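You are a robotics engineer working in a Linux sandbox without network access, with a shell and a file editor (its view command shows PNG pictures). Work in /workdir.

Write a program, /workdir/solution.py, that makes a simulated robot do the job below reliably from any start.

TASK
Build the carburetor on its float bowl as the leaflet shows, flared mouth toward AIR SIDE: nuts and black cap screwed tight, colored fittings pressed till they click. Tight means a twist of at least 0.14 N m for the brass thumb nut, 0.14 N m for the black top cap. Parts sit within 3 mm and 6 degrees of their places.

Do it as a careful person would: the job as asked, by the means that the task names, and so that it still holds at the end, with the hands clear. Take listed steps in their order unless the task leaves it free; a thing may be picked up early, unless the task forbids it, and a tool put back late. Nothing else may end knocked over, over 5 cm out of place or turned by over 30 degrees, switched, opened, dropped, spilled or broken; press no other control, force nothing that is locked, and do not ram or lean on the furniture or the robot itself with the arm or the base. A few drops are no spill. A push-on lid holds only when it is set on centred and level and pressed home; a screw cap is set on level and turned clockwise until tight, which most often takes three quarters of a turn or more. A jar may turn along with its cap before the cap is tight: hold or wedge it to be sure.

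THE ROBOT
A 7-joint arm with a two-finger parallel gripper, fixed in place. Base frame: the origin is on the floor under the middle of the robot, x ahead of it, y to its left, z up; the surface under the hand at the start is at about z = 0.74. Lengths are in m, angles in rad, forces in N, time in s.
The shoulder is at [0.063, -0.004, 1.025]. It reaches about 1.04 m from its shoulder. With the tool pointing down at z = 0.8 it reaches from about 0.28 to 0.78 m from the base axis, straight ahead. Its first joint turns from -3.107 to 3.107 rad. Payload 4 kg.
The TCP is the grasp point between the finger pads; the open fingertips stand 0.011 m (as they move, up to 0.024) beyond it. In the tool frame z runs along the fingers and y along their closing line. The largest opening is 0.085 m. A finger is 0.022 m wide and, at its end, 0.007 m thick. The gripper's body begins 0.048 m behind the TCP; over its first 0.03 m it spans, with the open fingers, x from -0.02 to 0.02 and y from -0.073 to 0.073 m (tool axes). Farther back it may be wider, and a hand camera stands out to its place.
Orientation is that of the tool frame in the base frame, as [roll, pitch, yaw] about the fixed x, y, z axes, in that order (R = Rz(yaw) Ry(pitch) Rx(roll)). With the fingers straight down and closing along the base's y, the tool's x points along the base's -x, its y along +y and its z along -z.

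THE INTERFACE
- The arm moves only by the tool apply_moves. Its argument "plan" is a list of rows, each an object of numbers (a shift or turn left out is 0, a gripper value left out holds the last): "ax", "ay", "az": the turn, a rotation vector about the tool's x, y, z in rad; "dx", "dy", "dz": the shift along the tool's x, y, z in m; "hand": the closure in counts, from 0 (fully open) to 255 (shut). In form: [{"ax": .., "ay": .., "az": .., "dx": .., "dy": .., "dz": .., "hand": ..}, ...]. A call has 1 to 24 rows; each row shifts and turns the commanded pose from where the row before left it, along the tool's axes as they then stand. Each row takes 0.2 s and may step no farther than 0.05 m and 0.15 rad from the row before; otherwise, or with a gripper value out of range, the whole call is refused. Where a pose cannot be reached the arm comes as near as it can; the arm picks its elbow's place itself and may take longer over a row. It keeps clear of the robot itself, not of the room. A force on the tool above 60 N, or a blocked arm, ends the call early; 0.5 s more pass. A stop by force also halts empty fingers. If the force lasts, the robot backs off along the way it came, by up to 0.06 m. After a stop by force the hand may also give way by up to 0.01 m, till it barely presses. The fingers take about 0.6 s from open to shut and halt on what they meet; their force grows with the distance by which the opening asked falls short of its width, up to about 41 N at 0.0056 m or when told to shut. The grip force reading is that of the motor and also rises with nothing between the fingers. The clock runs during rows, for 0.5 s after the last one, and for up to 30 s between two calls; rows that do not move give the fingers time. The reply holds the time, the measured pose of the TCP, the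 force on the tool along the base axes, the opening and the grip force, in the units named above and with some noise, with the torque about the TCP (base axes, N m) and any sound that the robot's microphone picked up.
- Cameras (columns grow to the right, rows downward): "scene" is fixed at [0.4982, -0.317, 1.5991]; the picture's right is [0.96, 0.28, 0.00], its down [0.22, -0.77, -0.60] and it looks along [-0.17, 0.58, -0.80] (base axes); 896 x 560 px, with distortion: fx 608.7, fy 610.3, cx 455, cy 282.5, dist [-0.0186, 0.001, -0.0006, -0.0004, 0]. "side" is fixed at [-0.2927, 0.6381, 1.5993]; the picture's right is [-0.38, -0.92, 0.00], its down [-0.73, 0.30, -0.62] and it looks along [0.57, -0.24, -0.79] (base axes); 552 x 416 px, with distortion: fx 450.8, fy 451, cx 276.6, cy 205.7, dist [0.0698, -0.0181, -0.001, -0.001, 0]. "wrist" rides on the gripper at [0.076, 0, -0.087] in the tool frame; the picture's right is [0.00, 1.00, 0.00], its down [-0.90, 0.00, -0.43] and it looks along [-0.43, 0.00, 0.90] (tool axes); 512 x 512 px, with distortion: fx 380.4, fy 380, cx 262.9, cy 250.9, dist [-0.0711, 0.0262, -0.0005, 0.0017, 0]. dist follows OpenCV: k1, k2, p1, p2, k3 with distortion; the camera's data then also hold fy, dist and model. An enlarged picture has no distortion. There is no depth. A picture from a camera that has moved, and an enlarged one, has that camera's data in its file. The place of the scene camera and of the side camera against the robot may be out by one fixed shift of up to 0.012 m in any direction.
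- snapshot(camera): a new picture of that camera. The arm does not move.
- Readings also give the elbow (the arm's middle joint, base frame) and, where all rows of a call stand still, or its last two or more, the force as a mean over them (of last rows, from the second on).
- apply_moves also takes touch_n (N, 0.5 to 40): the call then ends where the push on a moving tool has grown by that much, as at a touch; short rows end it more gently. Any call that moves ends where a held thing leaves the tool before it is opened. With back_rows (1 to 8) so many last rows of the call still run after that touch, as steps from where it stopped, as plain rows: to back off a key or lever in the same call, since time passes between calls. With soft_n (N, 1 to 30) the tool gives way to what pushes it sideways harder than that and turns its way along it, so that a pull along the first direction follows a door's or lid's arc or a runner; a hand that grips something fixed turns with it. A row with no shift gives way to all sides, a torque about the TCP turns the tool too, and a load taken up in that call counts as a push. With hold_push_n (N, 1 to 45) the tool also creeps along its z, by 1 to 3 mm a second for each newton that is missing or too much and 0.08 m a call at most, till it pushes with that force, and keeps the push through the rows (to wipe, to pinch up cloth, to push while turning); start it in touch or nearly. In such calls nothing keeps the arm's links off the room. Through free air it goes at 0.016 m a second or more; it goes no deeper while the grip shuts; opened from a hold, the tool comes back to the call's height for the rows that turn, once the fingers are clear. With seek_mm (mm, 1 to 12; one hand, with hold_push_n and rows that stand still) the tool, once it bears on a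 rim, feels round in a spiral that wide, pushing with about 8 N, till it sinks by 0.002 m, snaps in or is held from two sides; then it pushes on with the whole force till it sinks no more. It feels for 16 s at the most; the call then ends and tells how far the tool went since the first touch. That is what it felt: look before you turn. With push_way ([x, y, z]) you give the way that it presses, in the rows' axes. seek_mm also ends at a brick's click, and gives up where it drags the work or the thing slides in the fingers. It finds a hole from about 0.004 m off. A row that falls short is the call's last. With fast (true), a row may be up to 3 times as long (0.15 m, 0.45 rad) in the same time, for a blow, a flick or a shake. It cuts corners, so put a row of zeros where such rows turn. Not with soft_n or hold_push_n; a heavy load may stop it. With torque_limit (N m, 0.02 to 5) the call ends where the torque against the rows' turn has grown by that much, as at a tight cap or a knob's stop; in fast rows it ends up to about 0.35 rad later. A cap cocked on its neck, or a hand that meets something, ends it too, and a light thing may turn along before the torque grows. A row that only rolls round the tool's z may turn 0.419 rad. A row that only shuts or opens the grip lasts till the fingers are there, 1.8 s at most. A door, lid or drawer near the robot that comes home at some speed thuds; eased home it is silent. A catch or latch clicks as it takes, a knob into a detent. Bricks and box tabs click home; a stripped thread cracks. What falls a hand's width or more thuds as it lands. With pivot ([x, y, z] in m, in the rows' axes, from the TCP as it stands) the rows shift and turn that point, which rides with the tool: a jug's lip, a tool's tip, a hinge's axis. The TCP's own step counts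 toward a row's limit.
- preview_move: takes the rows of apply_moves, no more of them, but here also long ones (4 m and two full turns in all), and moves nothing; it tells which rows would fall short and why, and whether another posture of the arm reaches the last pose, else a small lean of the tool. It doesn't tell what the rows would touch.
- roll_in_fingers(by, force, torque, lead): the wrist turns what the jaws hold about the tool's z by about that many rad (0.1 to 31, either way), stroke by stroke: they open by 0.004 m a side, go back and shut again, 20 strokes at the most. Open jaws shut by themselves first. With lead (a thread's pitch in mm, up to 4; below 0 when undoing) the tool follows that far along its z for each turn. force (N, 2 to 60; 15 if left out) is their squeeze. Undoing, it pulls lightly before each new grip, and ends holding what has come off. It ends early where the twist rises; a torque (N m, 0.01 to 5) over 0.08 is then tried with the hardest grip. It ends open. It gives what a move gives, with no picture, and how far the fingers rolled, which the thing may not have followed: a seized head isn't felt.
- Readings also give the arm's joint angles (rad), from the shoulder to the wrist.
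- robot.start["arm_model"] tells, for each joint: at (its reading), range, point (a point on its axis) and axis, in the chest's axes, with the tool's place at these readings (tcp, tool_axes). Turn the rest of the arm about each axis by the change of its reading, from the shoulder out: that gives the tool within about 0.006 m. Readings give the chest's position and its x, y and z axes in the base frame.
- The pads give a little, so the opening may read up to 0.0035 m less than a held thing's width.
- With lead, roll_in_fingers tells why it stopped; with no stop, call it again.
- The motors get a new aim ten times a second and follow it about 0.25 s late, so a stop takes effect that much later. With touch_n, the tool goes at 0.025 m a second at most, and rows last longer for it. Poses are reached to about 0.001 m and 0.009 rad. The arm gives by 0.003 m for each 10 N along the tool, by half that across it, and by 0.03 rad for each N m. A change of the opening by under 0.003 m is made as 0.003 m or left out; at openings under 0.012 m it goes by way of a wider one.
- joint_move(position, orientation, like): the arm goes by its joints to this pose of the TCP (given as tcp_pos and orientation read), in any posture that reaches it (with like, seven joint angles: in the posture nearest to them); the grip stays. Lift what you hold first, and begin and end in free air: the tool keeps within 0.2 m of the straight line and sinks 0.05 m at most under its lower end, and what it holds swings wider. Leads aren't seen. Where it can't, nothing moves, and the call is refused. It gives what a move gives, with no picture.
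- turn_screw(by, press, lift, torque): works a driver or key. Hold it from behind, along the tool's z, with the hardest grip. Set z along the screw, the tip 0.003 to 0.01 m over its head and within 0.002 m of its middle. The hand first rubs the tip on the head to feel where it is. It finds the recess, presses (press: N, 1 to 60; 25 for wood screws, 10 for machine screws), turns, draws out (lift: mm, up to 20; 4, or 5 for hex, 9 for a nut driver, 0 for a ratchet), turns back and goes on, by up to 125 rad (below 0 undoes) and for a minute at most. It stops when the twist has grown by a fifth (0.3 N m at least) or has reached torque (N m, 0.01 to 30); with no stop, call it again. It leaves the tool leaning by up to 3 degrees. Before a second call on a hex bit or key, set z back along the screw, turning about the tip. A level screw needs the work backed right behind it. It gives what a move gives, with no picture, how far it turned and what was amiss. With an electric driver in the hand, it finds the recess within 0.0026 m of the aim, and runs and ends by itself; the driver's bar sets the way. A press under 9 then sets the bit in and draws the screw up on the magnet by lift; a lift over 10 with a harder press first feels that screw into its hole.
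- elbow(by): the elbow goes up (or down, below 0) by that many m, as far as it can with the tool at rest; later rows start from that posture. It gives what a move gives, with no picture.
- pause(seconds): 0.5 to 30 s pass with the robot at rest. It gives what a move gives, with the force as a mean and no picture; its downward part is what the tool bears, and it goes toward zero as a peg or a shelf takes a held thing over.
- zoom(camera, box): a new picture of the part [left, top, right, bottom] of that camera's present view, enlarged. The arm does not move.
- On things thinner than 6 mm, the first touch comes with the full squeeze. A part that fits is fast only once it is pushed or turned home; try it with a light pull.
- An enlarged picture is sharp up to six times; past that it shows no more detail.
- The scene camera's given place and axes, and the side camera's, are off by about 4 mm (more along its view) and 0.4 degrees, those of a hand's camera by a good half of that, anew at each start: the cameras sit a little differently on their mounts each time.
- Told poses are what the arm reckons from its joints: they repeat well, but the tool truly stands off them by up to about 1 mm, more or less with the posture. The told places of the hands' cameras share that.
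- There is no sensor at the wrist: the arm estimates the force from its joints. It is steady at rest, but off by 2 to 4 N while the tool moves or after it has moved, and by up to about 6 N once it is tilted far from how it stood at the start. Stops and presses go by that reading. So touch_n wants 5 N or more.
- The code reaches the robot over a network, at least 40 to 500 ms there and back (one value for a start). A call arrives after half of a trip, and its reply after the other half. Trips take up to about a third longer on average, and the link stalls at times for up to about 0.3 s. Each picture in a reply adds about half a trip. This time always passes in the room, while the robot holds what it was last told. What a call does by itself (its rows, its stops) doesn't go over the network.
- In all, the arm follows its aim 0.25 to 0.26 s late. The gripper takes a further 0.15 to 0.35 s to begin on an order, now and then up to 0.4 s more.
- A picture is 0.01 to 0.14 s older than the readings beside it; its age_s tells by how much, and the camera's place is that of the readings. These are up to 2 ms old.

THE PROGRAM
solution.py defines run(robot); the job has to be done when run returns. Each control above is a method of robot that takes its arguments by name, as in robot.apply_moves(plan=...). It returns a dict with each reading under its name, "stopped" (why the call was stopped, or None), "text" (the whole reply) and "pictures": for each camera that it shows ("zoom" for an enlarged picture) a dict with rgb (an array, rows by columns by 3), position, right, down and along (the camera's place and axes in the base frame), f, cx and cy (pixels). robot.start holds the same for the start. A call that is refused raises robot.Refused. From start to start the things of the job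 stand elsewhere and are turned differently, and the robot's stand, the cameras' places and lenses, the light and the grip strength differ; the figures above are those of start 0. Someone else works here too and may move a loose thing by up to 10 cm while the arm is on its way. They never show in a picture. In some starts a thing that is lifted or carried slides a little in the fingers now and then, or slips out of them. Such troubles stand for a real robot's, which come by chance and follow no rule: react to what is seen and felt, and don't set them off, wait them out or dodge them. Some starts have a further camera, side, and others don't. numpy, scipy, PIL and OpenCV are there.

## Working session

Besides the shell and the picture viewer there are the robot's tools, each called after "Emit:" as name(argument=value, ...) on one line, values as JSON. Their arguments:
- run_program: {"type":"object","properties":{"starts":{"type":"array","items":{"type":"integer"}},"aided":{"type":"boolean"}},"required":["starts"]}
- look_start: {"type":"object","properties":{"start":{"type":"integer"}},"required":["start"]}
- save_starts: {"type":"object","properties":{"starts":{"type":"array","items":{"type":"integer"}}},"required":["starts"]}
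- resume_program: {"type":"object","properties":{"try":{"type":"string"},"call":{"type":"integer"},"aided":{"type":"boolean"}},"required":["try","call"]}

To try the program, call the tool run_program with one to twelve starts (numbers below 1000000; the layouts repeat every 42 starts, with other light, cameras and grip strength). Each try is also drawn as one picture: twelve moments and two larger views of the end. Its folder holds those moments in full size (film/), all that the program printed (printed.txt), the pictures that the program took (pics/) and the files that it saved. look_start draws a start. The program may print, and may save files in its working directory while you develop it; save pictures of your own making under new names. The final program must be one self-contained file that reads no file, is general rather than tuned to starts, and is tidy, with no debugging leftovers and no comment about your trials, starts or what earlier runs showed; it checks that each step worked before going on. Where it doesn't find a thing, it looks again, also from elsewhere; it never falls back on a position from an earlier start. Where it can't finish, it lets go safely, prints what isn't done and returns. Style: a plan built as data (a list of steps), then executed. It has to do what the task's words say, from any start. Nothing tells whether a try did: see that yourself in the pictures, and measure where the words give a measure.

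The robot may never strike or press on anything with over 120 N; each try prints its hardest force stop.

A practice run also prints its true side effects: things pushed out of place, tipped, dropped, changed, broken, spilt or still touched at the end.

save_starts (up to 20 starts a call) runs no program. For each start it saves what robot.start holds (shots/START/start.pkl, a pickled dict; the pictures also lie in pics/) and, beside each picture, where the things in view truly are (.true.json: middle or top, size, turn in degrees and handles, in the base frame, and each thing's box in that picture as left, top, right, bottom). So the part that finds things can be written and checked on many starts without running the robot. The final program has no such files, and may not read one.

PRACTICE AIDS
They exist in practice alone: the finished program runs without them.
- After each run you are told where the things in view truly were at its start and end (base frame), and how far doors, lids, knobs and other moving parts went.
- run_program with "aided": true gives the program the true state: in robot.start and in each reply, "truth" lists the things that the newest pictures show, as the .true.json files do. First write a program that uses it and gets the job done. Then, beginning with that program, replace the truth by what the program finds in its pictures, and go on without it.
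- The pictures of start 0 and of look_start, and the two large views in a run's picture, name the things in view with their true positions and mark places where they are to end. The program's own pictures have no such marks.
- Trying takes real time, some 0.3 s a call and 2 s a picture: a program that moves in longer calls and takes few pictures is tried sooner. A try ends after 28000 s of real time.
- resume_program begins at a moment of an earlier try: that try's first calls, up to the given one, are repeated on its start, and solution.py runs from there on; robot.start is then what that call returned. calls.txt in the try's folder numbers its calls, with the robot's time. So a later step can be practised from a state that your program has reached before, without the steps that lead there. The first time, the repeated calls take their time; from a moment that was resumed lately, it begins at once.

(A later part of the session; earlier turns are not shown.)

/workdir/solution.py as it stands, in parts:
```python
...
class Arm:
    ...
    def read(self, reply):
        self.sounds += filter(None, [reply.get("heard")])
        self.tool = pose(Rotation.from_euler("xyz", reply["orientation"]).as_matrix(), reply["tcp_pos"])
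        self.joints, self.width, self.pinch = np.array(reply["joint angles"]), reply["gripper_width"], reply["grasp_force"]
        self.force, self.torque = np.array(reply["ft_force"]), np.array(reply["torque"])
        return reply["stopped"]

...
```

```bash
cd /workdir; cat dev/src/70_finder.py
```

```text
# ------------------------------------------------------------ finding things

SURVEY = [(0, 0), (-25, 0), (-50, 0), (-40, 1), (-15, 1), (15, 1), (40, 1), (50, 0), (25, 0)]
LIKELY, SLACK_PINCH, REACHES = 0.35, 10, (4, 3, 2, 1.5, 1, 0.7, 0.5)
SEARCH_ORDER = [GASKET, BODY, FLOAT, VENT, NUT, CAP, BOOT, CHOKE, INLET, NEEDLE, SPRING, SLIDE]


def ball(point, radius):
    return point + radius * np.vstack([np.eye(3), -np.eye(3)])


class Lost(Trouble):
    """A part is not where it was."""


class Hopeless(Trouble):
    """Trying again would not help."""


class Finder:
    """Moves the hand about and keeps the scene up to date."""

    def __init__(self, robot):
        self.robot, self.arm, self.scene = robot, Arm(robot), Scene(robot.start["tcp_pos"])
        self.camera, self.planner = Camera(self.arm), Planner(self.arm, self.scene)
        self.held, self.hold, self.grip, self.heading = None, None, 0.0, 0.0

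    # ---- moving

    def hand(self):
        return hand_shape(round(max(self.arm.width, self.arm.opening), 3))

    def holds(self):
        """Tells whether the part is still between the fingers; a slack grip is tightened first."""
        arm, least = self.arm, max(self.grip - 5 * MM, self.grip / 2)
        for _ in range(2):
            if arm.pinch < SLACK_PINCH and arm.width > least:
                arm.jaws(arm.opening - 3.5 * MM)
        return arm.width > least

    def moved(self, stopped):
        """Check a move through free air."""
        if self.held:
            self.held.pose = self.arm.tool @ inv(self.hold)
            if not self.holds():
                part, self.held = self.held, None
                part.score = 0
                self.scene.fallen.add(part.kind)
                raise Lost(f"the {part.kind.name} slipped out of the fingers")
        if stopped:
            raise Trouble(f"the arm was stopped: {stopped}")

    def travel(self, goal):
        for T in self.planner.route(goal, self.hand(), self.held, self.hold):
            self.moved(self.arm.go(T))
            if norm(self.arm.force) > 20:
                raise Trouble("the hand met something on its way")

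    def spread(self, opening):
        """Set the empty fingers, higher up if there is no room for that here."""
        space = Space(self.scene)
        for _ in range(4):
            if not space.clear([self.arm.aim], hand_shape(opening), 5 * MM):
                self.moved(self.arm.slide(raised(self.arm.aim, 0.03)))
        self.arm.jaws(opening)

    # ---- looking

    def screens(self, thing):
        return [(other.kind.shape, other.pose) for other in self.scene.others(thing)
                if norm(other.middle - thing.middle) < 0.1 + other.kind.shape.reach]

    def views_of(self, points, count, distance):
        """Enlarged pictures of the points, from sides that differ."""
        middle, space, hand = points.mean(0), Space(self.scene), self.hand()
        choices = list(product(np.arange(-150, 151, 30) * DEG, (-0.2, 0, 0.2, 0.445, 0.7, 0.95), (0, 0.05, 0.12)))
        tools = np.array([self.camera.gaze(middle, self.arm.outward(middle) + turn, lean, distance + more)
                          for turn, lean, more in choices])
        rays = (tools @ self.camera.mount)[:, :3, 2]
        cost = self.arm.solve(tools)[1] + 4 * np.array(choices)[:, 2] + 0.5 * abs(between(rays, -Z) - 0.45)
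        round_about = space.points - middle
        round_about = round_about[(norm(round_about) > norm(points - middle).max() + 3 * MM) & (norm(round_about) < distance)]
        cost += [3 * (norm(np.cross(round_about[round_about @ ray < 0], ray)) < 12 * MM).any() for ray in rays]
        views, fresh = [], 1 - 0.1 * between(tools[:, :3, 0], self.arm.tool[:3, 0])
        while len(views) < count and np.isfinite(cost.min()):
            k = (cost - fresh).argmin()
            cost[k] = np.inf
            if not space.clear([tools[k]], hand, 0.015):
                continue
            self.travel(tools[k])
            views.append(self.camera.look(points))
            apart = between(rays, rays[k]) + 0.3 * between(tools[:, :3, 0], tools[k, :3, 0])
            fresh = apart if len(views) == 1 else np.minimum(fresh, apart)
        return views

    def sweep(self, aside=0.0, out=0.0):
        """Pictures of the whole table from high above."""
        views = []
        for turn, far in SURVEY:
            heading = self.heading + (turn + aside) * DEG
            T = self.camera.gaze(level(heading) * (0.55 + 0.25 * far + out) + self.scene.table * Z, heading,
                                 0.445 + 0.3 * far + out, 0.5 + 0.05 * far)
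            if self.scene.things:
                self.travel(T)
            else:
                self.moved(self.arm.go(T))
            views.append(self.camera.look())
        self.camera.tone = self.scene.find_table(views)
        for view in views:
            view.tone = self.camera.tone
        return views

    def fixed_views(self):
        views = [View(self.robot.snapshot(camera=name)["pictures"][name]) for name in self.robot.start["pictures"] if name != "wrist"]
        for view in views:
            view.tone = self.scene.find_table([view])
        return views

    def measure(self, thing, views, slack=4, reaches=REACHES):
        """Fit a thing at rest to the views; gives the share of its edges that were met."""
        upright = thing.kind.sides == 0 and abs(thing.pose[2, 2]) > 0.9
        tilt = 1.2 * bool(upright and thing.kind.peg)
        thing.pose, met = fit(thing.kind.shape, thing.pose, views, (slack, slack, 0.4, tilt, tilt, 0 if upright else 2.5 * slack),
                              screens=self.screens(thing), reaches=reaches)
        return met

    def sight(self, kind, views, others):
        """Likely places of a thing of this kind, judged by colour and by edges, the best first."""
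        found = [thing for thing in self.scene.spot(kind, views, others)[:8] if thing.score > 0.2]
        merits = [thing.score * (1 + self.measure(thing, views, reaches=(4, 3, 2, 1.5))) for thing in found]
        return [found[k] for k in np.argsort(merits)[::-1]]

    def add(self, kind, views):
        found = self.sight(kind, views, self.scene.things)
        if not found:
            return None
        self.scene.things.append(found[0])
        if kind is GASKET and found[0].pose[2, 3] > self.scene.table + 7 * MM and not self.scene.the(CRADLE):
            self.scene.things.append(Thing(CRADLE, raised(found[0].pose, -CRADLE_TOP * MM), loose=False))
        return found[0]

    def calibrate(self, bowl):
        """Measure the bowl, the table's height and the camera's error together; then see which side has the label."""
        views = self.views_of(bowl.corners, 7, 0.25)
        for widest in (12, 6, 20, 6):
            bowl.pose, met = fit(BOWL.shape, bowl.pose, views, (5, 5, 3, 0, 0, 3), mount=self.camera.error,
                                 reaches=np.r_[np.linspace(widest, 2, 15), 1.5, 1, 1, 0.7, 0.5, 0.5])
            if met > 0.8:
                break
        if met < 0.6:
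            raise Trouble("the float bowl could not be measured")
        self.scene.table = bowl.pose[2, 3]
        shades = []
        for T in (bowl.pose, bowl.pose @ turned(Z, np.pi)):
            label, wood = (put(T, grid(xs, [-45], np.arange(7, 16, 2)) * MM) for xs in (np.arange(-28, 29), np.r_[-70:-40, 40:70]))
            facing = [view for view in views if unit(view.pose[:3, 3] - label.mean(0)) @ T[:3, 1] < -0.08]
            shade = [np.median(view.sample(view.tint[..., 2], view.pixels(label)))
                     - np.median(view.sample(view.tint[..., 2], view.pixels(wood))) for view in facing]
            shades.append(np.median(shade) if shade else -0.3)
        if shades[1] < shades[0]:
            bowl.pose = bowl.pose @ turned(Z, np.pi)
        self.note("shades", shades)

    def note(self, *words):
        pass

    def survey(self):
        scene = self.scene
        for name, picture in self.robot.start["pictures"].items():
            if name != "wrist":
                scene.find_table([View(picture)])
        self.heading = heading_of(scene.top[norm(scene.top[:, :2]) < 0.9].mean(0))
        self.arm.slide(raised(self.arm.aim, 0.05))
        views = self.sweep()
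        fixed = self.fixed_views()
        bowl = self.add(BOWL, views)
        if not bowl:
            raise Trouble("the float bowl was not found")
        bowl.loose = False
        scene.carve([(view, 6 * MM) for view in views] + [(view, 20 * MM) for view in fixed])
        self.calibrate(bowl)
        for view in views:
            view.pose = view.told @ twist(self.camera.error)
        for _ in range(2):
            scene.things += filter(None, [scene.find_stand(views + fixed, views)])
        rack = self.add(RACK, views)
        if rack:
            rack.loose = False
            if rack.pose[:3, 0] @ bowl.pose[:3, 0] < 0:
                rack.pose = rack.pose @ turned(Z, np.pi)
        for kind in SEARCH_ORDER:
            for _ in range(sum(step.kind is kind for step in PLAN)):
                self.add(kind, views)
        scene.carve([(view, 6 * MM) for view in views] + [(view, 20 * MM) for view in fixed])

    def examine(self, thing):
        """Look at a loose part closely and mend its pose and its score."""
        kind, others, before = thing.kind, self.scene.others(thing), thing.score
        views = self.views_of(ball(thing.middle, kind.shape.reach + 8 * MM), 2, 0.18 + kind.shape.reach)
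        if not views:
            thing.score = 0
            return
        poses = [thing.pose] + [guess.pose for guess in self.scene.match_at(views[0], views[0].pixels(thing.middle), kind, others)]
        poses += [swung(T, kind.shape, np.pi) for T in poses if kind.sides == 1 or kind.sides == 0 and abs(T[2, 2]) < 0.9]
        scores = []
        for T in poses:
            thing.pose = T
            met = self.measure(thing, views)
            shows_hole = kind is FLOAT and abs(T[2, 2]) > 0.9  # on its side, a float has the same outline
            scores.append((met * self.scene.likeness(thing, views, others) * (1 + 0.09 * shows_hole), met, thing.pose))
        score, met, thing.pose = max(scores, key=lambda entry: entry[0])
        thing.score = max(score, 0.85 * before * met)
        self.note("examine", kind.name, [(round(float(s), 2), round(float(m), 2), round(T[2, 2], 1)) for s, m, T in scores][:6], score, met)
        if met < 0.75:
            self.examine_perched(thing, max(met + 0.15, 0.65))

    def examine_perched(self, thing, needed):
        """See if a part leans or lies on something: a pose like that is taken if it meets the needed share of edges."""
        shape, others = thing.kind.shape, self.scene.others(thing)
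        views = self.views_of(ball(thing.middle + 15 * MM * Z, shape.reach + 25 * MM), 3, 0.19 + shape.reach)
        for T in perches(thing, views, others) if len(views) > 1 else ():
            guess = Thing(thing.kind, T)
            guess.pose, met = fit(shape, T, views, (3, 3, 3, 6, 6, 6), screens=self.screens(thing), reaches=REACHES)
            score = met * self.scene.likeness(guess, views, others)
            self.note("perched", score, met, guess.pose[2, 2], (guess.middle[2] - self.scene.table) / MM)
            if met > needed and score > LIKELY and lowest(shape, guess.pose) > self.scene.table - 3 * MM:
                thing.pose, thing.score, needed = guess.pose, max(score, thing.score), met

    def candidates(self, kind, known):
        """Places where a loose part of this kind may be: where it was, round about there, and all over the table."""
        scene, tried = self.scene, []
        looks = [partial(self.sweep, aside, out) for aside, out in ((0, 0), (12, -0.08), (-12, 0.05))]
        if known:
            looks.insert(0, partial(self.views_of, ball(np.r_[known.middle[:2], scene.table], 0.15), 2, 0.33))
            scene.things = scene.others(known)
            if known.score:
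                yield known
        self.spread(WIDEST)
        for look in looks:
            views = look()
            for others in (scene.things, [thing for thing in scene.things if not thing.loose]):
                new = (thing for thing in self.sight(kind, views, others)
                       if all(norm(thing.middle - place) > 0.015 for place in tried))
                for thing in islice(new, 2):
                    tried.append(thing.middle)
                    yield thing

    def find(self, kind, known):
        """A loose part of this kind, measured from close by; at best the known one."""
        scene, seen = self.scene, []
        loose = [thing for thing in scene.things if thing.kind is kind and thing.loose]
        known = known or max(loose, key=lambda thing: thing.score, default=None)
        for thing in self.candidates(kind, known):
            seen.append(thing)
            with scene.supposing(thing):
                self.examine(thing)
            if thing.score > kind.sure:
                break
        best = max(seen, key=lambda thing: thing.score, default=None)
        if not best or best.score < LIKELY:
            raise Hopeless(f"the {kind.name} was not found")
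        for thing in seen:
            if thing.score > LIKELY and not scene.loose_at(thing):
                scene.enter(thing)
        scene.enter(best)
        if best is not known:
            scene.clutter = scene.clutter[norm((scene.clutter - best.middle)[:, :2]) > kind.shape.reach + 0.02]
        return best

    def confirm(self, thing):
        """Measure a part once more from where the hand is; gives the share of its edges that were met."""
        view, before = self.camera.look(thing.corners), thing.pose
        met = self.measure(thing, [view], 1.5, (2, 1.5, 1, 0.7, 0.5))
        self.note("confirm", round(float(met), 2), (thing.middle - put(before, thing.kind.shape.middle)) / MM)
        if met < 0.4:
            thing.pose = before
            raise Lost(f"the {thing.kind.name} is no longer at its place")
        return met
```

```bash
cd /workdir; cat dev/src/80_builder.py
```

```text
# ------------------------------------------------------------------ the work

TOUCH, BEARING, FIRM_PINCH, HARDEST_PRESS, TIGHT = 6, 22, 42, 50, 0.14
SEATED = np.array([3 * MM, 6 * DEG, 5.5 * DEG])
FEELING_ROUND = np.vstack([np.zeros((2, 3)), 1.2 * MM * circle(Z, 5), 2.4 * MM * circle(Z, 8)])


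class Builder(Finder):
    """Carries out the steps of the plan."""

    def __init__(self, robot):
        super().__init__(robot)
        self.gripped, self.plainness = None, 1.0

    def measure_hold(self, view):
        """Measure how the held part sits in the fingers, in which it may have slid down or swung."""
        part, across = self.held, view.tool[:3, 1]
        down = unit(across[2] * across - Z)
        axes, pads = np.c_[np.cross(across, down), across, down], put(view.tool, (fingertip(self.grip) - 5 * MM) * Z)
        expected = view.tool @ inv(self.gripped)
        spins, rocks = part.kind is BODY, part.kind is VENT or self.grip < 8 * MM
        part.pose, met = fit(part.kind.shape, expected, [view], (0.6, 0.5, 2, 0.5 + 4 * rocks, 1.2, 0.5 + 2 * spins), axes)
        needed = max(met + 0.15, 0.8 * self.plainness)
        slips = product((0, 3, 7, 12), (0, -8, 8, -20, 20), (0, -5, 5) if spins else (0,))
        for slid, angle, turn in slips if met < 0.8 * self.plainness else ():
            guess = shift(slid * MM * down) @ about(pads, across, angle * DEG) @ expected @ turned(Z, turn * DEG)
            T, share = fit(part.kind.shape, guess, [view], (1.5, 0.5, 3, 1 + 4 * rocks, 6, 1 + 2 * spins), axes)
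            if share - 0.004 * abs(angle) > needed:
                part.pose, met, needed = T, share, share
        self.hold = inv(part.pose) @ view.tool
        change = untwist(inv(expected) @ part.pose)
        self.note("hold", round(float(met), 2), untwist(inv(view.tool) @ part.pose @ self.gripped) / np.repeat((MM, DEG), 3))
        if norm(change[:3]) > 2 * MM or norm(change[3:]) > 3 * DEG:
            self.gripped = self.hold

    def pick(self, thing, grasp):
        arm = self.arm
        self.spread(grasp.width + SPARE)
        self.travel(backed(thing.pose @ grasp.pose, HOVER))
        self.confirm(thing)
        self.moved(arm.slide(backed(thing.pose @ grasp.pose, 0.6 * HOVER)))
        for _ in range(2):
            if not arm.slide(thing.pose @ grasp.pose, 3 * MM, touch_n=TOUCH):
                break
        self.plainness = self.confirm(thing)
        off = put(inv(arm.tool), thing.middle) - put(inv(grasp.pose), thing.kind.shape.middle)
        self.note("off", off / MM)
        if norm(off) > 4 * MM:
            raise Lost(f"the fingers did not get round the {thing.kind.name}")
        arm.jaws(grasp.width - grasp.give - thing.kind.squeeze * MM)
        if not -grasp.give - 5 * MM < arm.width - grasp.width < 5 * MM:
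            arm.jaws(grasp.width + SPARE)
            raise Lost(f"the fingers missed the {thing.kind.name}")
        self.held, self.grip = thing, arm.width
        self.hold = self.gripped = shift(grasp.pose[:3, :3] @ (off * (-1, 0, -1))) @ grasp.pose
        self.moved(None)
        for T in self.planner.way_out(thing, arm.aim):
            self.moved(arm.slide(T, 6 * MM))
        self.measure_hold(self.camera.look(thing.corners))

    def line_up(self, place):
        """Bring the held part just over its place; gives its pose there, and how far over that it is to be let go."""
        part, space = self.held, Space(self.scene, self.held)
        ways = (self.planner.delivery(replace(place, drop=place.drop + more * MM), self.hold, self.grip, space, margin * MM)
                for margin, more in ((2, 0), (0.8, 0), (0.8, 2), (0, 2)))
        seat, height = next(filter(None, ways), (None, None))
        if seat is None:
            raise Trouble(f"there is no room to put the {part.kind.name} in its place")
        self.travel(raised(seat @ self.hold, place.entry + 15 * MM))
        planned = seat
        for gap in (4 * MM, 2 * MM):
            view = self.camera.look(np.vstack([part.corners, ball(seat[:3, 3] + place.entry * Z, 30 * MM)]))
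            self.measure_hold(view)
            if place.onto:
                known = place.onto.pose
                self.measure(place.onto, [view], 0.6, (1.5, 1, 0.7, 0.5))
                seat, place.onto.pose = place.onto.pose @ inv(known) @ planned, known
                self.note("onto", (seat - planned)[:3, 3] / MM)
            self.moved(self.arm.slide(raised(seat @ self.hold, place.entry + gap), 5 * MM))
        return seat, height

    def over(self, seat):
        """How far the held part is over its seat."""
        return (self.arm.tool @ inv(self.hold) - seat)[2, 3]

    def lower(self, place):
        """Bring the held part down into its place, feeling round for it if it catches; gives its pose there."""
        arm, part = self.arm, self.held
        seat, height = self.line_up(place)
        for tried, aside in enumerate(FEELING_ROUND):
            def tool(over):
                return shift(aside) @ raised(seat @ self.hold, over)

            if tried:
                self.moved(arm.slide(raised(arm.tool, 5 * MM)))
                self.measure_hold(self.camera.look(part.corners))
                self.moved(arm.slide(tool(self.over(seat))))
            for push, aim in ((TOUCH, height or -2 * MM), (2 * TOUCH, height - 7 * MM)):
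                arm.slide(tool(aim), 1.5 * MM, touch_n=push)
                self.moved(None)
                self.note("over", self.over(seat) / MM)
                if self.over(seat) < max(height, place.stop) + 2.5 * MM:
                    if push > TOUCH:
                        arm.slide(tool(max(self.over(seat), height)))
                    if tried and place.onto and part.kind.peg and self.inspect(part, raised(seat, self.over(seat)), 0)[0] > 4 * MM:
                        raise Trouble(f"the {part.kind.name} went beside its hole")
                    return seat
        raise Trouble(f"the {part.kind.name} does not go into its place")

    def let_go(self, T):
        arm, part = self.arm, self.held
        arm.jaws(self.grip + 8 * MM)
        part.pose, part.score, self.held = T, 1, None
        self.moved(arm.slide(backed(arm.aim, 45 * MM), 8 * MM))

    def set_aside(self):
        """Put the held part down on a free spot of the table, at rest if it can be, else as it hangs in the fingers."""
        arm, part, shape = self.arm, self.held, self.held.kind.shape
        self.moved(arm.slide(raised(arm.aim, 0.07)))
        spots, space = self.planner.free_spots(part, 0.55), Space(self.scene, part)
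        places = [Place(shift(spot) @ AROUND @ rest, drop=MM) for rest, spot in product(part.kind.rests, spots)]
        for spot in spots:
            T = pose(pointing(arm.outward(spot))) @ inv(self.hold)
            low = min(lowest(shape, T), lowest(releasing_shape(self.grip), T @ self.hold) - MM)
            places.append(Place((shift(spot - np.r_[put(T, shape.middle)[:2], low]) @ T)[None], drop=MM))
        for place in places:
            if self.planner.delivery(place, self.hold, self.grip, space, MM):
                return self.let_go(self.lower(place))

    def press(self, part):
        """Push a fitting home with the tips of the shut fingers, harder and harder till it clicks."""
        arm = self.arm
        arm.jaws(0)
        T = self.planner.fingertips_on(part)
        self.travel(raised(T, 15 * MM))
        idle = arm.force[2]
        arm.slide(raised(T, -3 * MM), 1.5 * MM, touch_n=TOUCH)
        for _ in range(16):
            push, off = arm.force[2] - idle, (arm.tool - T)[:3, 3]
            self.note("pressed", off / MM, arm.force, arm.sounds)
            if self.clicked() or push > HARDEST_PRESS or norm(off[:2]) > 3 * MM or off[2] < -4 * MM:
                break
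            if arm.follow([shift((*-off[:2], -3.5 * MM)) @ arm.aim]):
                break
        self.moved(arm.follow(straight(arm.aim, T, 8 * MM) + straight(T, raised(T, 45 * MM), 15 * MM)))
        return self.clicked() or push > HARDEST_PRESS

    def clicked(self):
        return any(word in str(self.arm.sounds) for word in ("snap", "click"))

    def let_twist(self):
        """Turn on a little, open the fingers and turn on again; gives the torque that went with the grip."""
        arm, torques = self.arm, []
        for number, angle in enumerate((10, 3, 3, 1, 1, 1)):
            if number == 3:
                arm.jaws(self.grip + 7 * MM)
            arm.follow([arm.aim @ turned(Z, angle * DEG)])
            torques.append(arm.torque[2])
        self.note("twist", np.mean(torques[:3]) - np.mean(torques[3:]), np.array(torques) * 100)
        return np.mean(torques[:3]) - np.mean(torques[3:])

    def arc_here(self, T):
        """The free turn of the hand at this place that begins nearest to how it is turned now: its first pose and its angle."""
        space = Space(self.scene, self.held)
        for margin in (2 * MM, 0.5 * MM):
            for first, angle in self.planner.arcs(T, self.grip, space, margin):
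                if between(first[:3, 0], self.arm.aim[:3, 0]) < 25 * DEG:
                    return first, angle - 5 * DEG
        raise Trouble(f"there is no room to turn the {self.held.kind.name}")

    def bear_round(self, seat, start, arc):
        """Turn a nut on with the fingertips bearing on its rim, which twists it as hard as the firmest pinch does.

        Tells whether they bore on it through two whole strokes.
        """
        arm, opening, strokes = self.arm, 15 * MM, []
        top = raised(start, self.held.kind.shape.top + fingertip(opening) - (start - seat)[2, 3])
        while sum(strokes) < 2 and len(strokes) < 6:
            arm.slide(raised(arm.aim, (top - arm.aim)[2, 3] + 6 * MM), 10 * MM)
            arm.aim = arm.tool
            arm.jaws(opening)
            arm.roll_back(raised(top, 4 * MM))
            idle = arm.force[2]
            for depth in range(4, 20, 3):
                if arm.force[2] - idle < BEARING:
                    arm.follow([raised(top, -depth * MM)] * 2)
            self.note("bearing", arm.force, arm.width / MM, (arm.tool - top)[:3, 3] / MM)
            arm.follow([arm.aim @ turned(Z, turn) for turn in np.linspace(0, arc, 2 + int(arc / 0.25))])
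            self.note("borne", arm.force, arm.width / MM, (arm.tool - top)[:3, 3] / MM)
            strokes.append(arm.force[2] - idle > 0.6 * BEARING)
        arm.slide(raised(arm.aim, (top - arm.aim)[2, 3] + 6 * MM), 10 * MM)
        return sum(strokes) == 2

    def screw(self, seat, pitch):
        """Turn the held part home, stroke by stroke, till the mean twist of six strokes shows it tight; tells whether it did."""
        arm, part, hold = self.arm, self.held, self.hold
        grip = part.kind.grips[0]
        deep = pose(pointing(0), ((grip.zone[1] - grip.bite - 1) * MM + fingertip(self.grip)) * Z)
        start, full_arc = self.arc_here(seat @ deep)
        arc = full_arc - between(start[:3, 0], arm.aim[:3, 0])
        first = height = self.over(seat)
        twists = []
        while True:
            nearly_home = height < pitch * arc / (2 * np.pi) + 0.5 * MM
            angle = arc - 19 * DEG * nearly_home
            starting, height = height > first - MM, max(height - pitch * angle / (2 * np.pi), 0)
            low = raised(seat, height - (1.5 if starting else 0.4) * MM)
            turns = np.linspace(0, angle, 2 + int(angle / (0.14 if starting else 0.3)))
            arm.follow([low @ turned(Z, -turn) @ hold for turn in turns], torque_limit=0.4)
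            if nearly_home:
                weak = part.kind is NUT and arm.pinch < FIRM_PINCH
                twists.append(self.let_twist())
                tight = len(twists) >= 6 and min(np.mean(twists[-6:]), np.mean(twists[-3:])) > TIGHT
                if tight or len(twists) == 30:
                    borne = weak and self.bear_round(seat, start, full_arc)
                    return tight or borne and np.mean(twists[-15:]) > TIGHT / 2
            else:
                arm.jaws(self.grip + 7 * MM)
            hold, arc = inv(seat) @ start, full_arc
            arm.roll_back(raised(seat, height) @ hold)
            arm.jaws(0 if part.kind is NUT or len(twists) >= 12 else self.grip - part.kind.squeeze * MM)
            self.moved(None)

    def square_up(self, part, seat):
        """Push on a float's inner face with the edges of both fingertips, which turns it square on its pin."""
        arm, opening, lean = self.arm, 20 * MM, 32 * DEG
        out = unit((seat - self.scene.the(BOWL).pose)[:3, 3] * (1, 1, 0))
        along, across = -np.cos(lean) * Z - np.sin(lean) * out, np.cos(lean) * out - np.sin(lean) * Z
        edge = seat[:3, 3] + (FLOAT.shape.top - 3 * MM) * Z - 15.5 * MM * out
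        point = edge - fingertip(opening) * along - 11 * MM * across
        space = Space(self.scene, part)
        tools = [pose(np.c_[x, np.cross(along, x), along], point) for x in (across, -across)]
        tools = [T for T in tools
                 if space.clear([raised(T, 8 * MM), raised(T, 35 * MM)], hand_shape(opening), 2 * MM) and arm.reaches(T)[0]]
        if tools:
            T = tools[arm.solve(tools)[1].argmin()]
            self.spread(opening)
            self.travel(raised(T, 35 * MM))
            self.moved(arm.slide(raised(T, 6 * MM)))
            arm.slide(T, MM, touch_n=1.5 * TOUCH)
            arm.slide(shift(4 * MM * out) @ arm.aim, 0.7 * MM, touch_n=1.5 * TOUCH)
            self.note("squared", (arm.tool - T)[:3, 3] @ out / MM, (arm.tool - T)[2, 3] / MM, arm.force)
            self.moved(arm.follow([raised(T, MM), raised(T, 8 * MM), raised(T, 35 * MM)]))

    def inspect(self, part, seat, count):
        """Measure a part that should be on its seat, in so many further views.

        Gives how far its top is off, how far it leans and how far it is turned, or inf if it does not show there.
        """
        kind, top = part.kind, shift(part.kind.shape.top * Z)
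        views = [self.camera.look(part.corners)] + (self.views_of(part.corners, count, 0.18 + kind.shape.reach) if count else [])
        play = 0.7 if len(views) == 1 else 2
        fits = [fit(kind.shape, raised(seat, height * MM) @ turned(Z, turn * DEG), views,
                    (play, play, 3, 2 * play, 2 * play, 6 * bool(kind.sides)), screens=self.screens(part)) + (height,)
                for height, turn in product((0, 4, 8, 14, 20), (0, -7, 7) if kind is FLOAT else (0,))]
        part.pose, met, _ = max(fits, key=lambda entry: entry[1] - 0.005 * entry[2])
        off = untwist(inv(seat @ top) @ part.pose @ top)
        self.note("check", round(float(met), 2), off / np.repeat((MM, DEG), 3))
        return np.array([norm(off[:3]), norm(off[3:5]), abs(off[5])]) if met > 0.5 else np.full(3, np.inf)

    def mount(self, step, place):
        """Put the held part in its place and fasten it."""
        self.arm.sounds.clear()
        part, seat = self.held, self.lower(place)
        fast = step.way == "screw" and self.screw(seat, step.pitch * MM)
        self.let_go(seat)
        self.finish(step, part, seat, fast)

    def finish(self, step, part, seat, fast=False):
        """Press or square up a part that is on its seat, as the step asks, and make sure that it sits there."""
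        if step.way == "press":
            fast = self.clicked() or self.press(part) or self.press(part)
        allowed = 2 * SEATED if fast else SEATED
        off = self.inspect(part, seat, 2 * (step.kind in (FLOAT, BODY)))
        for _ in range(3 * (step.way == "square")):
            if off[0] < 2 * allowed[0] and off[2] > 2.5 * DEG:
                self.square_up(part, seat)
                off = self.inspect(part, seat, 2)
        if (off > allowed).any():
            part.pose = seat
            off = self.inspect(part, seat, 3)
        if (off > allowed).any():
            raise Trouble(f"the {step.kind.name} does not sit in its place")
        part.pose, part.loose = part.pose if step.kind is BODY else seat, False
        if step.way in ("screw", "press") and not fast:
            print(f"Not sure that this is fast: {step.name}")

    def do(self, step):
        """Bring a part to its seat, by way of other places if it has to be taken anew; after trouble, begin again."""
        part, troubles = None, 0
        for _ in range(16):
            try:
                part = self.find(step.kind, part)
                for seat in self.planner.seat(step).poses if step.way == "set" else ():
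                    if cKDTree(put(seat, step.kind.shape.corners)).query(part.corners)[0].max() < 2.5 * MM:
                        return self.finish(step, part, seat)
                move = self.planner.next_move(part, step)
                if not move:
                    raise (Hopeless if troubles > 1 else Trouble)(f"there is no room to take the {step.kind.name}")
                grasp, place = move
                self.note("grasp", grasp.key, grasp.give)
                self.pick(part, grasp)
                if place.onto and place.onto.kind is step.onto:
                    return self.mount(step, place)
                self.let_go(self.lower(place))
            except Hopeless:
                raise
            except (Trouble, self.robot.Refused) as trouble:
                print(f"{step.name}: {trouble}")
                self.note("trouble", trouble)
                troubles += 1
                self.free_hand()
                if troubles == 8 or self.held:
                    break
        raise Trouble(f"the {step.kind.name} could not be mounted")

    def free_hand(self):
        """Put down what the hand holds, and draw it back if there is room behind it."""
        for _ in range(3):
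            with suppress(Trouble, self.robot.Refused):
                self.moved(None)
                if self.held:
                    self.set_aside()
        back, space, hand = backed(self.arm.aim, 45 * MM), Space(self.scene, self.held), self.hand()
        if self.arm.reaches(back)[0] and space.clear([back], hand, space.gap(self.arm.aim, hand, 5 * MM)):
            self.arm.slide(back, 10 * MM)

    def stand_clear(self):
        self.free_hand()
        with suppress(Trouble):
            self.travel(pose(pointing(self.heading), 0.42 * level(self.heading) + (self.scene.table + 0.33) * Z))


def run(robot):
    builder, left = Builder(robot), list(PLAN)
    try:
        builder.survey()
        while left:
            builder.do(left[0])
            print(f"Done: {left.pop(0).name}")
    except (Trouble, robot.Refused) as trouble:
        print(f"Stopped: {trouble}. Not done: {'; '.join(step.name for step in left)}.")
    builder.stand_clear()
```

```bash
cd /workdir; grep -n "note" solution.py; python3 -m pyflakes solution.py 2>&1 | head; python3 -c "import ast;ast.parse(open('solution.py').read())"; cp solution.py dev/final_v5.py; rm -rf dev/src_v5; cp -r dev/src dev/src_v5
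```

```text
python3.13: No module named pyflakes
```

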